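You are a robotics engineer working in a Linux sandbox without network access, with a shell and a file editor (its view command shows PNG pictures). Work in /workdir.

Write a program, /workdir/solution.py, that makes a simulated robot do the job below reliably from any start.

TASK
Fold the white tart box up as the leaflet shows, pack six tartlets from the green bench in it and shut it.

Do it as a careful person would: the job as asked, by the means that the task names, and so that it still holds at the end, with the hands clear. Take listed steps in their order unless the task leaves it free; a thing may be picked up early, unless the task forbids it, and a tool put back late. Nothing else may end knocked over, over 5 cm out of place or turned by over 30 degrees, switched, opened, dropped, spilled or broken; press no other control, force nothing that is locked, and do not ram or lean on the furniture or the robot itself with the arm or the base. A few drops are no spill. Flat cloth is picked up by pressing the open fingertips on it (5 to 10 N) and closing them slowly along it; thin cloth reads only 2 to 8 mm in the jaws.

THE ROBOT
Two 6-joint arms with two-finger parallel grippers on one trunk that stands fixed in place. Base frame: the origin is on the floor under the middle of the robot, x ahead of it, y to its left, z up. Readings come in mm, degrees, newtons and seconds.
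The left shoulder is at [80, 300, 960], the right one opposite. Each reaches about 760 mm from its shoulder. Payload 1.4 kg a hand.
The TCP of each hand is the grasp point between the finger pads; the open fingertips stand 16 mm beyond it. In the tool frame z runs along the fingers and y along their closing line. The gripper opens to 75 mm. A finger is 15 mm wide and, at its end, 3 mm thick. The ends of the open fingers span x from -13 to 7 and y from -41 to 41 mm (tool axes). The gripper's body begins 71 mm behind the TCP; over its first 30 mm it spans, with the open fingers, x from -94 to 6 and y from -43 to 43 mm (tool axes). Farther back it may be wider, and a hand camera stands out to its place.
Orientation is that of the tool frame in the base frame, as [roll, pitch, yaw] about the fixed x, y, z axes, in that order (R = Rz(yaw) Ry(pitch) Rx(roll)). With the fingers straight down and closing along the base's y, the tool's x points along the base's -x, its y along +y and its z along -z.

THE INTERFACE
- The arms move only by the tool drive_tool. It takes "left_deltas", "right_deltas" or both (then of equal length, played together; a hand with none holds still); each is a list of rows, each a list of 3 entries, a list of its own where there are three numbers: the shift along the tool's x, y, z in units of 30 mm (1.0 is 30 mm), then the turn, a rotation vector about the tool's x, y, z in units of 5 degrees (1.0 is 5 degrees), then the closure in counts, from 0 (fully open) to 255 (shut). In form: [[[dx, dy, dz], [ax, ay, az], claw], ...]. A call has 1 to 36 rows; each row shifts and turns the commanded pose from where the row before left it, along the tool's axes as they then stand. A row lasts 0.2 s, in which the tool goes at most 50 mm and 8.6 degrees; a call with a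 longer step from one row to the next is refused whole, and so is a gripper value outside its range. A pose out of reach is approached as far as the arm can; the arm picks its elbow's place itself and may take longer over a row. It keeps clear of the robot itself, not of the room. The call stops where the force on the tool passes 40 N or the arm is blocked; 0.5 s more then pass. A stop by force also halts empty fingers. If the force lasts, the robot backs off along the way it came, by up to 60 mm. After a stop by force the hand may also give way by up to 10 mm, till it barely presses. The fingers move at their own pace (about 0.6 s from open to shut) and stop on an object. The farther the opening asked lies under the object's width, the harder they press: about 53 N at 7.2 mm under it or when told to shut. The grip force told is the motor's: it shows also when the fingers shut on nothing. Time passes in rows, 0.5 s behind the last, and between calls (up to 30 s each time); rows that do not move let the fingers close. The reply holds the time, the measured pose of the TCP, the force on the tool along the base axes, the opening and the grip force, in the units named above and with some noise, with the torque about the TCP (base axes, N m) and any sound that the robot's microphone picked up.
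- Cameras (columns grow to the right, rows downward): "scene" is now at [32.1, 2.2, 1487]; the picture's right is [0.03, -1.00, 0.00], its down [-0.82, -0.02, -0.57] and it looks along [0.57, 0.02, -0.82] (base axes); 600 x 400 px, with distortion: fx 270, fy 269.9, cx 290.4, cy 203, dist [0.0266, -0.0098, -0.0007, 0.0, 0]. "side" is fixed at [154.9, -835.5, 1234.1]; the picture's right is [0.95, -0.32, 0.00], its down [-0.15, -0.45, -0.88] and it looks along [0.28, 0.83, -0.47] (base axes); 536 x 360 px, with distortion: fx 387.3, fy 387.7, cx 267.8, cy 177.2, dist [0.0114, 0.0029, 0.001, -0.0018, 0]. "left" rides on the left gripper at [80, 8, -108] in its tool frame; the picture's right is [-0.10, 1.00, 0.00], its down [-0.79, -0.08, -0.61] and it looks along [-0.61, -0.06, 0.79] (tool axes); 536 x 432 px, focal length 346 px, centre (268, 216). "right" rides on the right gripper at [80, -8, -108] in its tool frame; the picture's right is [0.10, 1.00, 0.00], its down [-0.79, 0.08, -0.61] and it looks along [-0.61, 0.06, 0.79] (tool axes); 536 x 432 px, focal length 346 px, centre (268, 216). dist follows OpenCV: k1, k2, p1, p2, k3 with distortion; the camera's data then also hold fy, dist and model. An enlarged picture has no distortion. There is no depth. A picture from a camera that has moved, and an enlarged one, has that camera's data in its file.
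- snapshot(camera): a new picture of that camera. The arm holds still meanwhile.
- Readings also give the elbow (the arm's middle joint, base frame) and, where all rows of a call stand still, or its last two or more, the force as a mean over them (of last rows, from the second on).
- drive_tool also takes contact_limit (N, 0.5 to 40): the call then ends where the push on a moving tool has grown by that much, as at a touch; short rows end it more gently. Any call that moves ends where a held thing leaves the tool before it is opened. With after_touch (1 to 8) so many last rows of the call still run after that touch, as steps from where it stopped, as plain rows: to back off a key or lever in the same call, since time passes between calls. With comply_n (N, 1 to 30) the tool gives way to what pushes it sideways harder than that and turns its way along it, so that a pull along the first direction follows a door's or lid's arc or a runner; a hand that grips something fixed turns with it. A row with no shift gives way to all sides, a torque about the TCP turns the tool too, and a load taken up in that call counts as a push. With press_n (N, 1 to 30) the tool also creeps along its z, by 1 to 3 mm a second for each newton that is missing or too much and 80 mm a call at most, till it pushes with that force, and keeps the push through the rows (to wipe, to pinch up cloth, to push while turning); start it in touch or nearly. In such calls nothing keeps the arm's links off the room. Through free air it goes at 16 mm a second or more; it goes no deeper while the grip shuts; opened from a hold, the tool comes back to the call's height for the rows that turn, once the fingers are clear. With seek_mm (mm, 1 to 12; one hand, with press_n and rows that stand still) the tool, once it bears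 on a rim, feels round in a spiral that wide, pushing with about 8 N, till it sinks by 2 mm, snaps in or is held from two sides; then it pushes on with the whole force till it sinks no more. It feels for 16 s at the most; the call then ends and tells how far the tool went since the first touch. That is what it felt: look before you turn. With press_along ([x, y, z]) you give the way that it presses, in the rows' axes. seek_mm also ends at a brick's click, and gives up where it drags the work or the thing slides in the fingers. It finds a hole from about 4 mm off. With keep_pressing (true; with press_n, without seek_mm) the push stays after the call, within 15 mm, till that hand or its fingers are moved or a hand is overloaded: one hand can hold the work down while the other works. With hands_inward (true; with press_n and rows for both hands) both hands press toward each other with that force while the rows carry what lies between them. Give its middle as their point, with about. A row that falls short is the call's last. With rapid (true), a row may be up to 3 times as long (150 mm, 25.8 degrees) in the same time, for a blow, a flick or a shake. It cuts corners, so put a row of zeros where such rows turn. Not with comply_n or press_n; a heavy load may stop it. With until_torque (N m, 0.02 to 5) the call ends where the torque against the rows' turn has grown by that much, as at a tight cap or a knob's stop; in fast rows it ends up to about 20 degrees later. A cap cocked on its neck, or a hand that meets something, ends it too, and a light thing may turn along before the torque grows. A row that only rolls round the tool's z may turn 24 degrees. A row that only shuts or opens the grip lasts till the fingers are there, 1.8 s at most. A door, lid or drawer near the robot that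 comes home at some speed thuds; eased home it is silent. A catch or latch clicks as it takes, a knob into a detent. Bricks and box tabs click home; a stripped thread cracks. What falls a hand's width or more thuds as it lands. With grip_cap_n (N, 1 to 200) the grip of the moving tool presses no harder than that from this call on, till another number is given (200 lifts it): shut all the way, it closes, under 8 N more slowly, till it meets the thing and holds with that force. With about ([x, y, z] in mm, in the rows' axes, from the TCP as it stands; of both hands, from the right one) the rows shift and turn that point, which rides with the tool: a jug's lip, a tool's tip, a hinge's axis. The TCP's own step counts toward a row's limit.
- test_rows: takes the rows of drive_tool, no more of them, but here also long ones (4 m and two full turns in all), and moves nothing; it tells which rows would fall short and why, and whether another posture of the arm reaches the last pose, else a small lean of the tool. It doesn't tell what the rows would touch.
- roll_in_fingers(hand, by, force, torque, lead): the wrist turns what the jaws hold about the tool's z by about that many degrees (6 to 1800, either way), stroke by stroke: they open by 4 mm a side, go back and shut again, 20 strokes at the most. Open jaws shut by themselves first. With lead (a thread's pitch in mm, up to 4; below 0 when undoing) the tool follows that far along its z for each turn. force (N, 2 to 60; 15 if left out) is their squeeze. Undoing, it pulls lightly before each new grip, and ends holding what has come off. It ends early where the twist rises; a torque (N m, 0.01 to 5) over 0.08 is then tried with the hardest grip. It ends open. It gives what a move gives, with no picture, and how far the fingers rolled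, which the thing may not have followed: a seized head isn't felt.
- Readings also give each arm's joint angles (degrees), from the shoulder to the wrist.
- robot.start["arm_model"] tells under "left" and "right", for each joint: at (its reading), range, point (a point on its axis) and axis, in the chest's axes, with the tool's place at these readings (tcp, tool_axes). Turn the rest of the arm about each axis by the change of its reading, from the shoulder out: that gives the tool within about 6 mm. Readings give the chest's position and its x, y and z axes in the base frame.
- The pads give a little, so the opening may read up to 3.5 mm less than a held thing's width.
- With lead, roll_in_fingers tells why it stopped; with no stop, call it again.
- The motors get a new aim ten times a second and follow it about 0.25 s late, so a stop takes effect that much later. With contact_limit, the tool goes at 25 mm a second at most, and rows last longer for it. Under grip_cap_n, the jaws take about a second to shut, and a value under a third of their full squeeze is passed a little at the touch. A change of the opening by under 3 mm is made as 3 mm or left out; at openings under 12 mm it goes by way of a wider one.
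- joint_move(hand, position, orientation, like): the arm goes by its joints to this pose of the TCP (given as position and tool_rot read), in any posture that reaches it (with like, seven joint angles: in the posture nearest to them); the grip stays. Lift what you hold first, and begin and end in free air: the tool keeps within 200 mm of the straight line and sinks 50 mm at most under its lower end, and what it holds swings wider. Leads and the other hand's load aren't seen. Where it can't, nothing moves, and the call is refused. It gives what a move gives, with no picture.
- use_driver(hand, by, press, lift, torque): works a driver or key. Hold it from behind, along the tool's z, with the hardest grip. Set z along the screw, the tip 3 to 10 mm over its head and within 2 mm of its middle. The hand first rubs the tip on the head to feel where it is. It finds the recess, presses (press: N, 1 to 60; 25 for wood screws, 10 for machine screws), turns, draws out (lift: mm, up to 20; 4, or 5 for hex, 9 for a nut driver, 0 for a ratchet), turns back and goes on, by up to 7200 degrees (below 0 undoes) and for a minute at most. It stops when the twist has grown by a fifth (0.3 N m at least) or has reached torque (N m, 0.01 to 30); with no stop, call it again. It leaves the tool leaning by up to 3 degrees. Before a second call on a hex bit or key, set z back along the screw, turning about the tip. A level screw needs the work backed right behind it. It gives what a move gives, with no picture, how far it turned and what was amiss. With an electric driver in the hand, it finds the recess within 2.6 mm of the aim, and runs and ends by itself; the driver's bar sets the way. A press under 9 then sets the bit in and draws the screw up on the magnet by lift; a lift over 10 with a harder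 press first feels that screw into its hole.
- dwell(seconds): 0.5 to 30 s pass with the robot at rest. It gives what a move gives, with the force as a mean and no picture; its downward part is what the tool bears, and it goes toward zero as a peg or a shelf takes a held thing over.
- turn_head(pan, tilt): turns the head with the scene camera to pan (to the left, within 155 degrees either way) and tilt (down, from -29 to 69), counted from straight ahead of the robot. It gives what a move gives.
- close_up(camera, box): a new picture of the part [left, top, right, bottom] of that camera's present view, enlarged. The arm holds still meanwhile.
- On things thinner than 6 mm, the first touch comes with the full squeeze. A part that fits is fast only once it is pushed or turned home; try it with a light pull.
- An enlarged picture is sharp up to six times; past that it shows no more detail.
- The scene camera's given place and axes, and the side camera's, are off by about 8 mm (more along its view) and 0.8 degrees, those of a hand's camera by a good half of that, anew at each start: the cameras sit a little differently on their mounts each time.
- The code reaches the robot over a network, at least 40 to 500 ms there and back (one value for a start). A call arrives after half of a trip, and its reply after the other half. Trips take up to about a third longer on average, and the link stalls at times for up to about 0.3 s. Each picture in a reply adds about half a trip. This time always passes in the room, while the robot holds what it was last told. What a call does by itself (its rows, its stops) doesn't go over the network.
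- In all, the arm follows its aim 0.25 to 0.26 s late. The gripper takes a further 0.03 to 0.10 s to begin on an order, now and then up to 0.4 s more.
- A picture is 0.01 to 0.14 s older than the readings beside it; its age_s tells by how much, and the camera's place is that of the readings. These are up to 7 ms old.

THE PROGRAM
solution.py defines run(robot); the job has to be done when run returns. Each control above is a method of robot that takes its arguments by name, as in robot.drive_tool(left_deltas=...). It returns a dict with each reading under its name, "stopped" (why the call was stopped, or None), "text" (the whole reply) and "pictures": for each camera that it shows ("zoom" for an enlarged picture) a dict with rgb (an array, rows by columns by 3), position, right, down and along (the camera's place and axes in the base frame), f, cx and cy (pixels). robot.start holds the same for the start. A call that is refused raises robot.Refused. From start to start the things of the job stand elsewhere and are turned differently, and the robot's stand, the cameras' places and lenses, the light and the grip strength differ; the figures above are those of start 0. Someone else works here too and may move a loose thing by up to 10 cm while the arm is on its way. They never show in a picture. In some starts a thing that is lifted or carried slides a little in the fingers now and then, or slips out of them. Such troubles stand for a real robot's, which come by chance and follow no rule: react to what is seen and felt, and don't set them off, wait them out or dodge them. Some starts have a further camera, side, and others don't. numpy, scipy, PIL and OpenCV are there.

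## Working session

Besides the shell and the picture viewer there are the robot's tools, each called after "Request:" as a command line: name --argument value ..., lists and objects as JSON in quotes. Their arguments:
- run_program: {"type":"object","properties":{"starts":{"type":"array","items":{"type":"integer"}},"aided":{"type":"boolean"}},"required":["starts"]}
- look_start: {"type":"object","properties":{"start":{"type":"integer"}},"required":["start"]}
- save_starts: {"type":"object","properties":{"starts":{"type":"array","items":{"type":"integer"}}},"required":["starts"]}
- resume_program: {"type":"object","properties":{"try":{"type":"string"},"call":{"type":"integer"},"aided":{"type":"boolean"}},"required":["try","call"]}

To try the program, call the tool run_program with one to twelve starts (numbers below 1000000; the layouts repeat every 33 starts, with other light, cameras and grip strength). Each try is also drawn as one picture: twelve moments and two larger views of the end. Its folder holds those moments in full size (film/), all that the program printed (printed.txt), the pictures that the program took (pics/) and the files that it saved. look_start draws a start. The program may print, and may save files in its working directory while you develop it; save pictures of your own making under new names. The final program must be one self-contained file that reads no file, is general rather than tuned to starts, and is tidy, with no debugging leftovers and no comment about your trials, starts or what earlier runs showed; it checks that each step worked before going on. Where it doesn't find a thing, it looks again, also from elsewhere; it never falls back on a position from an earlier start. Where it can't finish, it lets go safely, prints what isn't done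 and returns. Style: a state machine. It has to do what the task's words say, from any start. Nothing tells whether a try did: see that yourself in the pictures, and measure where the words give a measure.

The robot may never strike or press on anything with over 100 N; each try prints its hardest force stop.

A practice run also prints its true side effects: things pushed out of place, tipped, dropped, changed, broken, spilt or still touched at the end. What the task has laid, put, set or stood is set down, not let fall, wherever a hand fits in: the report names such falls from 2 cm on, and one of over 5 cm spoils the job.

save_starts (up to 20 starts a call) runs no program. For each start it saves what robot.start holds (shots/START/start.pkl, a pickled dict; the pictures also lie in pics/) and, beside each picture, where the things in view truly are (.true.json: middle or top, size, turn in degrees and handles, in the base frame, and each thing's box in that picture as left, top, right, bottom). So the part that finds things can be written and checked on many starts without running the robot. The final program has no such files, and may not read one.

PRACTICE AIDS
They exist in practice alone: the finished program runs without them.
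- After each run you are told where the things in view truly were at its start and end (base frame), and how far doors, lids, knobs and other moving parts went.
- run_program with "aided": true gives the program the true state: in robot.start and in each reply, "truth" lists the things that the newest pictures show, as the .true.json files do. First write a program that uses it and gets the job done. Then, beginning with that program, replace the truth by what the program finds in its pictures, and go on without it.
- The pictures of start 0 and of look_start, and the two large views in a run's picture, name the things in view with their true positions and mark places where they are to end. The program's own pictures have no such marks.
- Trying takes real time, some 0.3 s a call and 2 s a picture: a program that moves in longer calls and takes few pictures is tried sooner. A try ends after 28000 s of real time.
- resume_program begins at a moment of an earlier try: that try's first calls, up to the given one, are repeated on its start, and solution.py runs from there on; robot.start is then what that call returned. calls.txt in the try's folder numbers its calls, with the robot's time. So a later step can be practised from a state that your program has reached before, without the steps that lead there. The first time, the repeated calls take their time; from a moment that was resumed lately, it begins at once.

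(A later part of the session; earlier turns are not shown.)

```bash
cd /workdir && cat src/h_pack.py src/i_shut.py dev/lab.py dev/dry.py dev/last.sh
```

```text
# ------------------------------------------------------------------ the tartlets

SLOTS = np.array([(x, y, 0.) for x in (-57, 57, 0) for y in (-26, 31)])
TARTLET_GRIP = 1.7
BENCH_WIDTH, TRAY_WIDTH, HOLD_WIDTH = 68., 55., 47.
TRAY_TILTS, BENCH_TILTS = (0, 8, 16, 24), (0, 8, 16, 24, 31, 38, 43, 47, 50)


def round_tartlet(spot, ground, tilt, way):
    """The hand's pose round a tartlet: the fingers lean out by tilt along the heading way, and close level."""
    z = heading(way) * sin(tilt) - UP * cos(tilt)
    height = 5 + TIP * cos(tilt) + 7 * sin(tilt)
    return pose([*spot, ground + 14] - z * (height - 14) / cos(tilt), frame(z, -heading(way)))


def hand_gap(arm, T, width, things):
    """The gap between things and an arm whose fingers are taken as the tapering plates that they are."""
    x, y, z = apply(invert(T), things[:, :3]).T
    out = np.abs(y) - width / 2
    heel, thickness = np.interp(z, [-56, -45, TIP], [-97, -64, -9]), np.interp(z, [-60, -15, TIP], [26, 7, 3])
    fingers = np.max([z - TIP, -71 - z, x - 7, .72 * (heel - x), -out, out - thickness], 0) - things[:, 3]
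    return min(fingers.min(), gap_between(arm.balls(T, width)[FINGER_BALLS:], things))


class Packing(Folding):
    """Moving tartlets: out of the blank's way, and into the tray."""

    def on_floor(self, spot):
        return apply(invert(self.box.place), [*spot, BENCH])[:2]

    def in_tray(self, spot):
        return self.locked() and (np.abs(self.on_floor(spot)) < (100, 76)).all()

    def ground(self, spot):
        return BENCH + CARD * self.in_tray(spot)

    def opening_at(self, spot):
        return TRAY_WIDTH if self.in_tray(spot) else BENCH_WIDTH

    def slots(self):
        return apply(self.box.place, SLOTS)[:, :2]

    def seated(self, spot):
        return cdist([spot], self.slots()).min() < 14

    def in_the_way(self, spot, margin=0):
        x, y = self.work_places()[0][:2, 3]
        return spot[0] < x + 230 + margin and spot[1] < y + 260 + margin

    def around(self, tartlets):
        """Balls on the box and on these tartlets."""
        rims = [apply(self.box.panel(name), RIM_POINT[RIM_PANEL == index]) for index, name in enumerate(NAMES)]
        card = np.vstack(rims + [self.box.points()])
        card = card[card[:, 2] > BENCH + 8]
        return np.vstack([np.c_[card, np.full(len(card), 2.)], tartlet_balls(tartlets) - [0, 0, 0, 2]])

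    def others(self, spot):
        return [other for other in self.tartlets if other is not spot]

    def plan_hold(self, arm, spot, tilt, width, things):
        """The room that the hand has round a tartlet at spot, and its best heading there."""
        other, ground = self.other(arm), self.ground(spot)
        things = things[np.linalg.norm(things[:, :2] - spot, axis=1) < 260]

        def room(way):
            path = [shift(z=z) @ round_tartlet(spot, ground, tilt, way) for z in (0, 25, 65)]
            least = min(arm.leeway(path, width, other), 8)
            return least if least < 0 or not len(things) else min(least, *(hand_gap(arm, T, width, things) * .7 for T in path))

        outward = bearing(spot - arm_base(arm.hand)[:2])
        return max((room(outward + swing) - abs(swing) / 400, outward + swing) for swing in range(-110, 111, 10))

    def plan_transfer(self, spot, targets, others):
        """The arm, tilt and headings with which a tartlet is best taken past others to one of the targets; None if there are none."""
        things, plans = self.around(others), []
        for arm in self.left, self.right:
            for tilt in TRAY_TILTS if any(map(self.in_tray, [spot, *targets])) else BENCH_TILTS:
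                room, way = self.plan_hold(arm, spot, tilt, self.opening_at(spot), things)
                for rank, target in enumerate(targets if room > 1 else []):
                    room_there, way_there = self.plan_hold(arm, target, tilt, HOLD_WIDTH, things)
                    if room_there > 3.5:
                        plans.append((min(room + 2, room_there, 7) - tilt / 30 - rank / 3, (arm, tilt, spot, way, target, way_there)))
        for _, plan in sorted(plans, key=lambda plan: -plan[0])[:12]:
            with suppress(Setback):
                self.carrying_path(*plan, things)
                return plan
        return None

    def free_spots(self, spot, gap):
        """Places on the bench that are this far from the box and well clear of the other tartlets."""
        grid = np.array([(x, y) for x in np.arange(self.edge + 42, 600, 18) for y in np.arange(-60, 420, 18.)])
        free = (cdist(grid, self.box.points()[:, :2]).min(1) > gap) & (cdist(grid, self.others(spot) + [(0, 0)]).min(1) > 78)
        return [place for place in grid[free] if self.on_bench(place, 36)]

    def carrying_path(self, arm, tilt, spot, way, target, way_there, things):
        """Poses from spot to target, each between them as low as lets the hand and the tartlet pass well over the things."""
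        start, goal = round_tartlet(spot, self.ground(spot), tilt, way), round_tartlet(target, self.ground(target) + 1, tilt, way_there)
        other, load = self.other(arm), tartlet_balls([spot], self.ground(spot))
        load[:, :3] = apply(invert(start), load[:, :3])
        line = [blend(start, goal, t) for t in np.linspace(0, 1, int(apart(start, goal)[0] / 14) + 2)]

        def gap(T):
            return min(hand_gap(arm, T, HOLD_WIDTH, things), gap_between(np.c_[apply(T, load[:, :3]), load[:, 3]], things))

        def lift(T):
            for least in 15, 10:
                for z in range(16, 135, 4):
                    if arm.room(shift(z=z) @ T, HOLD_WIDTH, other) > .8 and gap(shift(z=z) @ T) > least:
                        return z
            raise Setback('there is no clear way for the tartlet')

        path = [shift(z=z) @ T for z, T in zip(maximum_filter1d([lift(T) for T in line], 5), line)]
        if arm.leeway(path, HOLD_WIDTH, other) < .8 or min(map(gap, path)) < 8:
            raise Setback('there is no clear way for the tartlet')
        return [start] + path + [goal]

    def sight_tartlet(self, arm, spot):
        """The foot of the tartlet that should be at spot, as the hand's own camera sees it."""
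        (view, _), ground = self.hand_view(arm), self.ground(spot)
        seen = tartlets_in(view, spot[0] + np.arange(-70, 70.), spot[1] + np.arange(-70, 70.), ground)
        nearest = min(seen, key=lambda other: np.linalg.norm(other - spot), default=None)
        if nearest is None or np.linalg.norm(nearest - spot) > 18:
            raise Setback('the tartlet is not where it was')
        return tartlet_fit(view, np.r_[nearest, ground], 1)

    def sight_load(self, arm, foot):
        """The foot of the tartlet between the jaws, which should be at foot."""
        view, _ = self.hand_view(arm)
        for side in 1, -1:
            finger = [(x, side * (arm.opening / 2 + y), z) for x, y, z in ((7, -2, TIP + 2), (-13, -2, TIP + 2), (7, 8, TIP), (-60, -2, -45), (7, 30, -45))]
            cv2.fillConvexPoly(view.open, cv2.convexHull(view.project(apply(arm.pose, finger)).astype(np.int32)), 0)
        return tartlet_fit(view, foot, 2)

    def lower(self, arm, T):
        """Lets the hand down to T, with a stop just above it to work off the joints' lag."""
        self.move(arm, [shift(z=max(arm.aim[2, 3] - T[2, 3] - 4, 18)) @ T, shift(z=5) @ T], step=7)
        self.settle(arm, 3)
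        self.move(arm, T, step=3)

    def transfer(self, arm, tilt, spot, way, target, way_there):
        """Picks a tartlet up with a light grip, carries it low and sets it down."""
        log('transfer', arm.hand, tilt, spot, way, target, way_there)
        things, hover = self.around(self.others(spot)), round_tartlet(spot, self.ground(spot), tilt, way)
        self.reach(arm, shift(z=62 if self.in_tray(spot) else 42) @ hover, self.opening_at(spot))
        self.settle(arm)
        foot = self.sight_tartlet(arm, spot)
        log(' sight', foot - np.r_[spot, self.ground(spot)])
        start, *path, goal = self.carrying_path(arm, tilt, foot[:2], way, target, way_there, things)
        self.lower(arm, round_tartlet(foot[:2], foot[2], tilt, way))
        self.move(arm, arm.aim, width=0, rest=11, grip_cap_n=TARTLET_GRIP)
        self.show(arm, 'picked')
        if not 36 < arm.opening < 54:
            raise Setback('the jaws did not close on the tartlet')
        load = apply(invert(arm.pose), foot) * [1, 0, 1]
        arm.way_down = path[-1:] + [goal]
        self.move(arm, path, step=16, twist=5)
        self.settle(arm)
        if arm.opening < 36:
            raise Setback('the tartlet slipped out')
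        arm.way_down = path[::-1] + [start]
        self.confirm()
        slide = (self.sight_load(arm, apply(arm.pose, load)) - apply(arm.pose, load)) * [1, 1, 0]
        load += arm.pose[:3, :3].T @ slide * np.clip(np.linalg.norm(slide) / 10, .5, 1)
        log(' load', load, slide)
        arm.way_down = shift(*np.r_[target, self.ground(target) + 1] - apply(goal, load)) @ goal
        self.lower(arm, arm.way_down)
        self.show(arm, 'set')
        self.let_go(arm, TRAY_WIDTH, 62 * UP)
        self.show(arm, 'left')

    def vacancies(self, slots, others):
        """Where a tartlet can go: at each of these slots that is empty, or a little beside it if one of the others stands close."""
        others = others + [(0, 0)]
        empty = [slot for slot in slots if cdist([slot], others).min() > 38]
        steps = [self.box.place[:2, :2] @ (x, y) for x in range(-9, 10, 3) for y in range(-9, 10, 3)]
        places = [max((slot + step for step in steps),
                      key=lambda place: min(cdist([place], others).min(), 56) - np.linalg.norm(place - slot) / 3) for slot in empty]
        return [place for place in places if cdist([place], others).min() > 50]

    def make_room(self):
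        """Takes a tartlet from where the box is to be folded to a free part of the bench."""
        for spot in sorted(filter(self.in_the_way, self.tartlets), key=lambda spot: -spot[1]):
            free = [place for place in self.free_spots(spot, 80) if not self.in_the_way(place, 35)]
            free.sort(key=lambda place: np.linalg.norm(place - spot) / 3 + abs(np.linalg.norm(place - arm_base('left')[:2]) - 400))
            if plan := self.plan_transfer(spot, free[:30:5], self.others(spot)):
                return self.transfer(*plan)
        raise Setback('no hand can take the tartlets out of the way')

    def plan_packing(self):
        """Makes sure that a hand fits at each slot once the slots before it are filled."""
        for count, slot in enumerate(self.slots()):
            things = self.around(self.slots()[:count])
            if not any(self.plan_hold(arm, slot, tilt, HOLD_WIDTH, things)[0] > 4 for arm in (self.right, self.left) for tilt in TRAY_TILTS[::-1]):
                raise Setback('no pose of the hand will do for packing')

    def plan_relay(self, spot, targets, others):
        """A transfer to a place on the bench from where the tartlet can be taken on to one of the targets."""
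        free = sorted(self.free_spots(spot, 62), key=lambda place: np.linalg.norm(place - arm_base('right')[:2] - (200, 0)))
        for place in free[:12:3]:
            if (plan := self.plan_transfer(spot, [place], others)) and self.plan_transfer(place, targets, others):
                return plan
        return None

    def pack_next(self):
        """Puts one more tartlet into the tray, at first into its corners; one that is too far off is first brought nearer."""
        loose = sorted((spot for spot in self.tartlets if not self.seated(spot)),
                       key=lambda spot: (not self.in_tray(spot), np.linalg.norm(spot - arm_base('right')[:2])))
        for slots in self.slots()[:4], self.slots():
            for planner in self.plan_transfer, self.plan_relay:
                for spot in loose:
                    targets = self.vacancies(slots, self.others(spot))
                    if targets and (plan := planner(spot, targets, self.others(spot))):
                        return self.transfer(*plan)
        raise Setback('no hand can bring another tartlet to the box')

# ------------------------------------------------------------------ shutting

SHUT = {'back wall': 89, 'lid': 91, 'flap': 88}
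TILTED = {'back wall': 90, 'lid': 60}
AJAR = {'back wall': 50, 'lid': 38, 'flap': 56}
# Ways of a hand's inner fingertip: inward of a wall's crease, height, tilt, opening.
PUSH_OVER = [(-205, 130, 45, 56), (-150, 80, 45, 56), (-80, 90, 45, 56)] + [
    (45 * sin(a) - 4.4 * cos(a), 49.6 + 45 * cos(a) + 4.4 * sin(a), 45, 56) for a in (0, 15, 30, 45, 58, 70, 70)]
BACKING = [(-45, 70, 60, 0), (-20, 41, 60, 0), (-4, 39, 60, 0)]
TUCK = [(45, 101, 45, 34), (43, 92, 45, 34), (42, 85, 45, 34), (37, 80, 45, 31), (33, 76, 45, 28)]
PRESS_HOME = [(30, 74, 25, 42), (30, 58, 25, 42), (30, 51, 25, 42)]


class Shutting(Packing):
    """The right hand pushes the lid over. The left one, astride the lid's end, steers the flap in behind the front wall."""

    def tips(self, wall, points, choice):
        return [(self.box.crease(wall) @ leading_tip(*point, *choice), point[3]) for point in points]

    def plan_tips(self, arm, wall, points, rival=None):
        """Where along a wall, with which lean and which way round a hand best goes through these points."""
        def score(choice):
            room = arm.leeway(self.tips(wall, points, choice), None, rival)
            return min(room, 10) - .1 * abs(choice[1]) - .05 * abs(choice[0]) if room > 3 else None

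        return best([(along, lean, flip) for along in (0, -30, 30) for lean in (0, -12, 12, -24, 24, -36, 36) for flip in (1, -1)],
                    score, 'shutting the lid')

    def on_flap(self, box, angle):
        """The point of the left hand's way at which its outer fingertip holds the flap at this angle."""
        x, _, z = apply(invert(box.crease('front wall')) @ box.crease('flap') @ spin([0, -1, 0], angle), [30, 0, -CARD / 2])
        return 35 * cos(45) - x, 35 * sin(45) + z, 45, 35

    def plan_shut(self):
        """The right hand's way over the lid, the left one's way to back the front wall, and its choice for the flap."""
        pushing = self.tips('back wall', PUSH_OVER, self.plan_tips(self.right, 'back wall', PUSH_OVER))
        backing = self.tips('front wall', BACKING, self.plan_tips(self.left, 'front wall', BACKING, self.right.sweep(pushing, None)))
        points = [self.on_flap(self.box.bent(TILTED), angle) for angle in (10, 45, 106)] + TUCK + PRESS_HOME
        return pushing, backing, self.plan_tips(self.left, 'front wall', points, self.right.sweep(pushing[-1:], None))

    def push_lid_over(self, pushing, backing):
        """Leaves the lid about 30 degrees open under one right fingertip, with the other one behind the back wall."""
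        left, right, onward = self.left, self.right, -self.box.crease('back wall')[:3, 0]
        self.approach(left, backing[0][0], backing[1][0], 0)
        self.move(left, backing[2], step=6)
        self.reach(right, *pushing[0])
        self.expect(self.box.bent(AJAR), 'back wall', 'lid')
        self.move(right, pushing[1:3], step=15)
        self.move(right, pushing[3], step=15, push=2 * onward)
        self.move(left, left.aim, push=-2 * onward)
        self.track(right, pushing[4:], 7, step=8)
        self.move(right, right.aim, push=right.push - onward * (right.push @ onward - .5))
        self.move(left, backing[0], push=(0, 0, 0), rest=0)
        self.show(right, 'over')
        self.box, self.before = self.box.bent(TILTED), None

    def tuck_flap(self, choice):
        """With the lid at the right slope, folds the flap under, lowers the lid till the flap is behind the wall, and presses it home."""
        left, right = self.left, self.right
        for attempt in range(4):
            self.expect(self.box, 'back wall', 'lid', 'flap')
            self.look()
            slope = 180 - self.box.angles['back wall'] - self.box.angles['lid']
            if 25 < slope < 35:
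                break
            if attempt == 3:
                raise Setback('the lid does not stand as it should')
            self.move(right, shift(z=np.clip((30 - slope) / 1.5, -8, 8)) @ right.aim, step=3)
        self.mark('lid')
        arc = self.tips('front wall', [self.on_flap(self.box, angle) for angle in np.linspace(self.box.angles['flap'] - 16, 106, 8)], choice)
        self.approach(left, arc[0][0] @ shift(z=-25), arc[0][0], arc[0][1], confirm=False)
        self.track(left, arc[1:], 7, step=6)
        self.show(left, 'under')
        self.expect(self.box.bent({'flap': 98}), 'back wall', 'lid', 'flap')
        self.look()
        for item in self.tips('front wall', [self.on_flap(self.box, 106)] + TUCK, choice):
            self.track(left, [item], 8, step=6)
            self.show(left, 'tuck')
        if left.pose[2, 3] - left.aim[2, 3] > 7:
            raise Setback('the flap did not go in behind the front wall')
        *way, (near, _), (home, _) = self.tips('front wall', PRESS_HOME, choice)
        self.move(left, way + [near], step=8, push=(0, 0, 0))
        for depth in range(2, 26, 2):
            if left.pose[2, 3] < home[2, 3] + 1:
                break
            self.move(left, shift(z=-depth) @ near)
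        self.show(left, 'pressed')
        self.move(right, right.aim @ shift(z=-50), push=(0, 0, 0))
        self.release(left)

    def shut(self):
        if not self.ready(self.plan_shut, self.packing_places(), SIDES, tolerance=70, lift=0):
            return
        pushing, backing, choice = self.plan_shut()
        log('shut', choice)
        self.push_lid_over(pushing, backing)
        try:
            self.tuck_flap(choice)
        finally:
            self.box, self.before = self.box.bent(AJAR), None
            self.expect(self.box.bent(SHUT), 'back wall', 'lid', 'flap')

    def pack(self):
        """Packs where the box can also be shut."""
        def plan():
            return self.plan_packing(), self.plan_shut()

        if any(map(self.in_tray, self.tartlets)) and alike(self.box.place, self.packed_at, 30):
            self.pack_next()
        elif self.ready(plan, self.packing_places(), SIDES, lift=0):
            self.packed_at = self.box.place
            self.pack_next()

import pickle,zlib,time
LOG = open('log.txt', 'w')
np.set_printoptions(precision=1, suppress=True, linewidth=200)
def log(*a):
    if not a: return
    print(*[round(float(x),1) if isinstance(x,(float,np.floating)) else x for x in a], file=LOG); LOG.flush()
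RESUME=None;TRACE=12
def short(k): return ''.join(x[0] for x in k.split())
class Counter:
    def __init__(s,robot,n): s._r=robot; s.n=n; s.start=robot.start; s.Refused=robot.Refused; s.known={}; s.B=None; s.tilt=0; s.tarts=[]; s.t=0; s.note(robot.start)
    def note(s,r):
        s.t=r.get('time',s.t)
        for t in r.get('truth',[]):
            if 'now' in t and 'tart box' in t['name']:
                s.known[t['name'][15:].replace('right','near').replace('left','far').replace('lid wing','wing').replace('lid flap','flap').replace('tuck ','')]=t['now']
            if t['name']=='white tart box': s.B=pose([t['centre'][0],t['centre'][1],750],turn(UP,t['yaw'])) if t['tilt']<6 else pose(t['centre'],turn(UP,t['yaw'])@turn([1,0,0],t['tilt']))@shift(z=-1.4); s.tilt=t['tilt']
        ta=[t['centre']+[t['tilt']] for t in r.get('truth',[]) if t['name']=='tartlet']
        if ta: s.tarts=ta
        if r.get('stopped'): log('  !!',r['stopped'][:150])
        for l in r.get('text','').split('\n'):
            if any(k in l for k in('sound','hear','click','short','thud')): log('  !!',l[:160])
    def __getattr__(s,k):
        f=getattr(s._r,k)
        def g(**kw):
            s.n+=1; B=s.B; r=f(**kw); s.note(r)
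            if 'pictures' in r and r['pictures']: s.pic=list(r['pictures'].values())[0]
            if B is not None and np.linalg.norm(s.B[:3,3]-B[:3,3])>TRACE: log('  ~moved',(s.B[:2,3]-B[:2,3]).round(),k,where())
            return r
        return g
def where(tb=None):
    import traceback
    return [f.name+':'+str(f.lineno) for f in (traceback.extract_tb(tb) if tb else traceback.extract_stack()) if f.name not in('g','send','move','run','main','<module>','withdraw','where','<lambda>','work') and 'solution' in f.filename][-3:]
KINDS=('Arm','Box','Lens')
def dump(o):
    if type(o).__name__ in KINDS: return (type(o).__name__,{k:dump(v) for k,v in o.__dict__.items()})
    return o
def undump(o):
    if isinstance(o,tuple) and len(o)==2 and isinstance(o[0],str) and o[0] in KINDS:
        x=object.__new__(globals()[o[0]]); x.__dict__.update({k:undump(v) for k,v in o[1].items()}); return x
    return o
class Lab:
    "mixin for experiments: compares with the truth, marks for resuming"
    G=np.eye(4);verbose=False;watch=()
    def __init__(s,robot):
        s.marks={};s.looks=[];s.t0=time.time()
        if RESUME:
            d=pickle.loads(zlib.decompress(RESUME[1])); s.robot=Counter(robot,RESUME[0]); s.robot.known,s.robot.B,s.robot.tarts=d.pop('_truth')
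            s.__dict__.update({k:undump(v) for k,v in d.items()}); s.reading=robot.start
        else: super().__init__(Counter(robot,0))
    def mark(s,name):
        d={k:dump(v) for k,v in s.__dict__.items() if k not in('robot','marks','reading','looks','result','t0','verbose','watch','setbacks','sightings')}; d['_truth']=(s.robot.known,s.robot.B,s.robot.tarts)
        s.marks[s.robot.n]=(s.robot.n,zlib.compress(pickle.dumps(d))); pickle.dump(s.marks,open('marks.pkl','wb')); log(f'@{s.robot.n}',name,f't={s.robot.t:.0f}/{time.time()-s.t0:.0f}')
    def trouble(s,e):
        log('SETBACK',str(e)[:110],where(e.__traceback__),s.truth());s.setbacks=getattr(s,'setbacks',0)+1
        if s.setbacks>s.patience: raise SystemExit('patience')
    patience=5
    def truth(s):
        R=s.robot
        if R.B is None: return ''
        return f"box{R.B[:2,3].round()} y{bearing(R.B[:,0])%360:.0f} t{R.tilt:.0f} "+' '.join(f"{short(k)}={v:.0f}" for k,v in R.known.items() if (k in s.unsure or k in s.watch))
    def show(s,arm,tag=''):
        B=invert(s.box.place if s.robot.B is None else s.G@s.robot.B); M=arm.pose; w=arm.opening
        if tag in('picked','set','left'):
            t=np.array(s.robot.tarts);p=apply(s.G,t[:,:3]);i=np.linalg.norm(p-M[:3,3],axis=1).argmin();H=frame(UP,-M[:3,0])
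            return log('   >',tag,'tart-tcp',H.T@(p[i]-M[:3,3]),'in box',apply(B,p[i]).round(),'tilt',t[i,3],'err',H.T@(M[:3,3]-arm.aim[:3,3]),'w',w,'g',s.reading[arm.hand+'_gripper_force'])
        log('   >',tag,arm.hand[0],'tips',apply(B@M,[0,w/2,16]).round(),apply(B@M,[0,-w/2,16]).round() if w>4 else '','err',(B[:3,:3]@(M[:3,3]-arm.aim[:3,3])).round(),'F',(B[:3,:3]@arm.force).round(),'w',w,'g',round(s.reading[arm.hand+'_gripper_force']),s.truth())
    def note(s,arm,error,band):
        open('settle.txt','a').write(' '.join(map(str,[SIGN[arm.hand],*np.r_[arm.goal,error,band,arm.way,arm.trim.ravel()].round(2)]))+'\n')
    def adjust(s):
        super().adjust()
        if s.robot.B is not None: s.G=s.box.place@invert(s.robot.B)
    def report(s,view,box,agreed,shown,lifted):
        R=s.robot;T=None if R.B is None else Box(s.G@R.B,dict(R.known))
        pic={**R.pic,'rgb':cv2.imencode('.png',R.pic['rgb'])[1]}
        s.looks.append(dict(n=R.n,pic=pic,camera=view.camera,open=np.packbits(view.open>0),guess=dump(s.box),before=dump(s.before),unsure=s.unsure,lifted=lifted,truth=dump(T),found=dump(box)))
        pickle.dump(s.looks,open('looks.pkl','wb'))
        names=[k for k in NAMES if k in s.unsure or (T and abs(T.angles[k]-box.angles[k])>(4,8)[k in('wall top','inner wall')])]
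        log(f' {"conf" if lifted=="confirm" else "look"}{R.n} {agreed/(shown+10):.2f}',box.place[:2,3].round(),round(bearing(box.place[:,0])%360),'e',offset(T.place,box.place)[[0,1,5]].round() if T else '',
            ' '.join(f"{short(k)}={box.angles[k]:.0f}"+(f"({T.angles[k]:.0f})" if T else '') for k in names))

def run(robot):
    s=X(robot)
    try: s.main()
    except (Exception,SystemExit) as e: log('FAILED',repr(e)[:200],where(e.__traceback__))
# kinematic dry run of the whole job over saved layouts: arms go where they are told, looks return what is expected
import os;os.environ['OMP_NUM_THREADS']=os.environ['OPENBLAS_NUM_THREADS']='1'
import glob,sys,json,pickle,time,traceback
exec(''.join(open(f).read() for f in sorted(glob.glob('/workdir/src/[a-y]_*.py'))))
np.set_printoptions(precision=0,suppress=True,linewidth=200)
V='-v' in sys.argv
def log(*a):
    if not a: return
    if V: print('   ',*[round(float(x),1) if isinstance(x,(float,np.floating)) else x for x in a])
EDGE=json.load(open('/workdir/dev/edges.json'))
class Fake:
    class Refused(Exception): pass
    def __getattr__(s,k): return lambda **kw:{'text':'every row is in reach'}
class Dry(Job):
    def __init__(s,n,dx=0,seed=0):
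        s.dx=dx;s.dice=np.random.default_rng(seed+n);s.seen=None;s.brought=0;r=Fake();r.start=pickle.load(open(f'/workdir/shots/{n}/start.pkl','rb'));super().__init__(r);s.n=n;s.rows=0;s.bad=[]
    def send(s,arm,commands,**k):
        arm.joints=arm.goal.copy();s.rows+=len(commands)+3
        if k.get('grip_cap_n')==TARTLET_GRIP: s.hold=48
        if k.get('grip_cap_n')==15: s.hold=50
        if k.get('grip_cap_n')==200: s.hold=2.2
        if k.get('grip_cap_n')==5: s.clicks=2
        arm.opening=max(arm.width,getattr(s,'hold',2.2))
    def jump(s,arm,T): arm.goal=arm.joints=arm.solve(T);arm.adrift=False
    def take(s,r):pass
    def show(s,*a):pass
    def note(s,*a):pass
    def sight_load(s,arm,foot):return foot
    def mark(s,n):log('@',n)
    def confirm(s):pass
    def find_tartlets(s):pass
    def sight_tartlet(s,arm,spot):return np.r_[spot,s.ground(spot)]
    def look(s,lifted=False):
        if s.before is not None and apart(s.before.place,s.box.place)[0]>3 and not lifted:
            s.brought+=1;s.box=s.box.moved(shift(*s.dice.normal(0,5,2))@s.box.place@spin(UP,s.dice.normal(0,2.2)))
        s.before,s.unsure=None,()
    def prise(s,name,lifts,*a):
        super().prise(name,lifts,*a);s.box=s.box.bent({lifts:max(s.box.angles[lifts],23)})
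    def transfer(s,*a):
        super().transfer(*a);s.tartlets=[t if t is not a[2] else a[4].copy() for t in s.tartlets];s.moves.append(a[0].hand[0]+str(a[1])+('' if s.in_tray(a[4]) else 'b'))
    def trouble(s,e):
        s.bad.append((s.states()[s.state].goal,str(e),[f.name for f in traceback.extract_tb(e.__traceback__)][1:4]));raise SystemExit
    def survey(s):
        t=json.load(open(glob.glob(f'/workdir/shots/{s.n}/pics/*scene*.true.json')[0]));t=t if isinstance(t,list) else t.get('things',t)
        b=[x for x in t if x['name']=='white tart box'][0];s.box=Box(lying(*b['centre'][:2],b['yaw']));s.moves=[]
        s.tartlets=[np.array(x['centre'][:2]) for x in t if x['name']=='tartlet'];s.edge,fence=EDGE[str(s.n)]
        s.edge+=s.dx;fence+=s.dx;s.box=s.box.moved(shift(s.dx)@s.box.place);s.tartlets=[t+[s.dx,0] for t in s.tartlets]
        s.left.fence=s.right.fence=np.where(np.abs(PLAN_Y-b['centre'][1])<230,fence,s.edge+550)
        s.bench=(PLAN_X[:,None]>s.edge)&(PLAN_X[:,None]<s.left.fence)&(PLAN_Y<480);s.surveyed=True
_print=print
def print(*a):
    if not str(a[0]).startswith(('Setback','The box')): _print(*a)
def one(a):
    n,dx,seed=(list(map(int,a.split(':')))+[0,0])[:3]
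    s=Dry(n,dx,seed);t=time.time()
    try: s.work()
    except SystemExit: pass
    print(a,s.edge,f'{time.time()-t:.0f}s rows {s.rows} brought {s.brought}',' '.join(s.moves),s.bad or 'ok');sys.stdout.flush()
import multiprocessing as mp
jobs=[a for a in sys.argv[1:] if a[0].isdigit()] or [str(i) for i in range(20)]
if len(jobs)==1: one(jobs[0])
else:
    with mp.Pool(2) as p: p.map(one,jobs,1)
#!/bin/sh
# last.sh [run prefix] [grep -v pattern]
cd /workdir; r=${1:-$(ls runs | tail -1 | cut -c1-3)}; for d in runs/${r}*; do echo "== $d"; sed 's/  */ /g; s/\[ /[/g; s/ \]/]/g; s/\.\([] ]\)/\1/g' $d/log.txt | grep -v -E "${2:-^XXX}" | cut -c1-220; done
```

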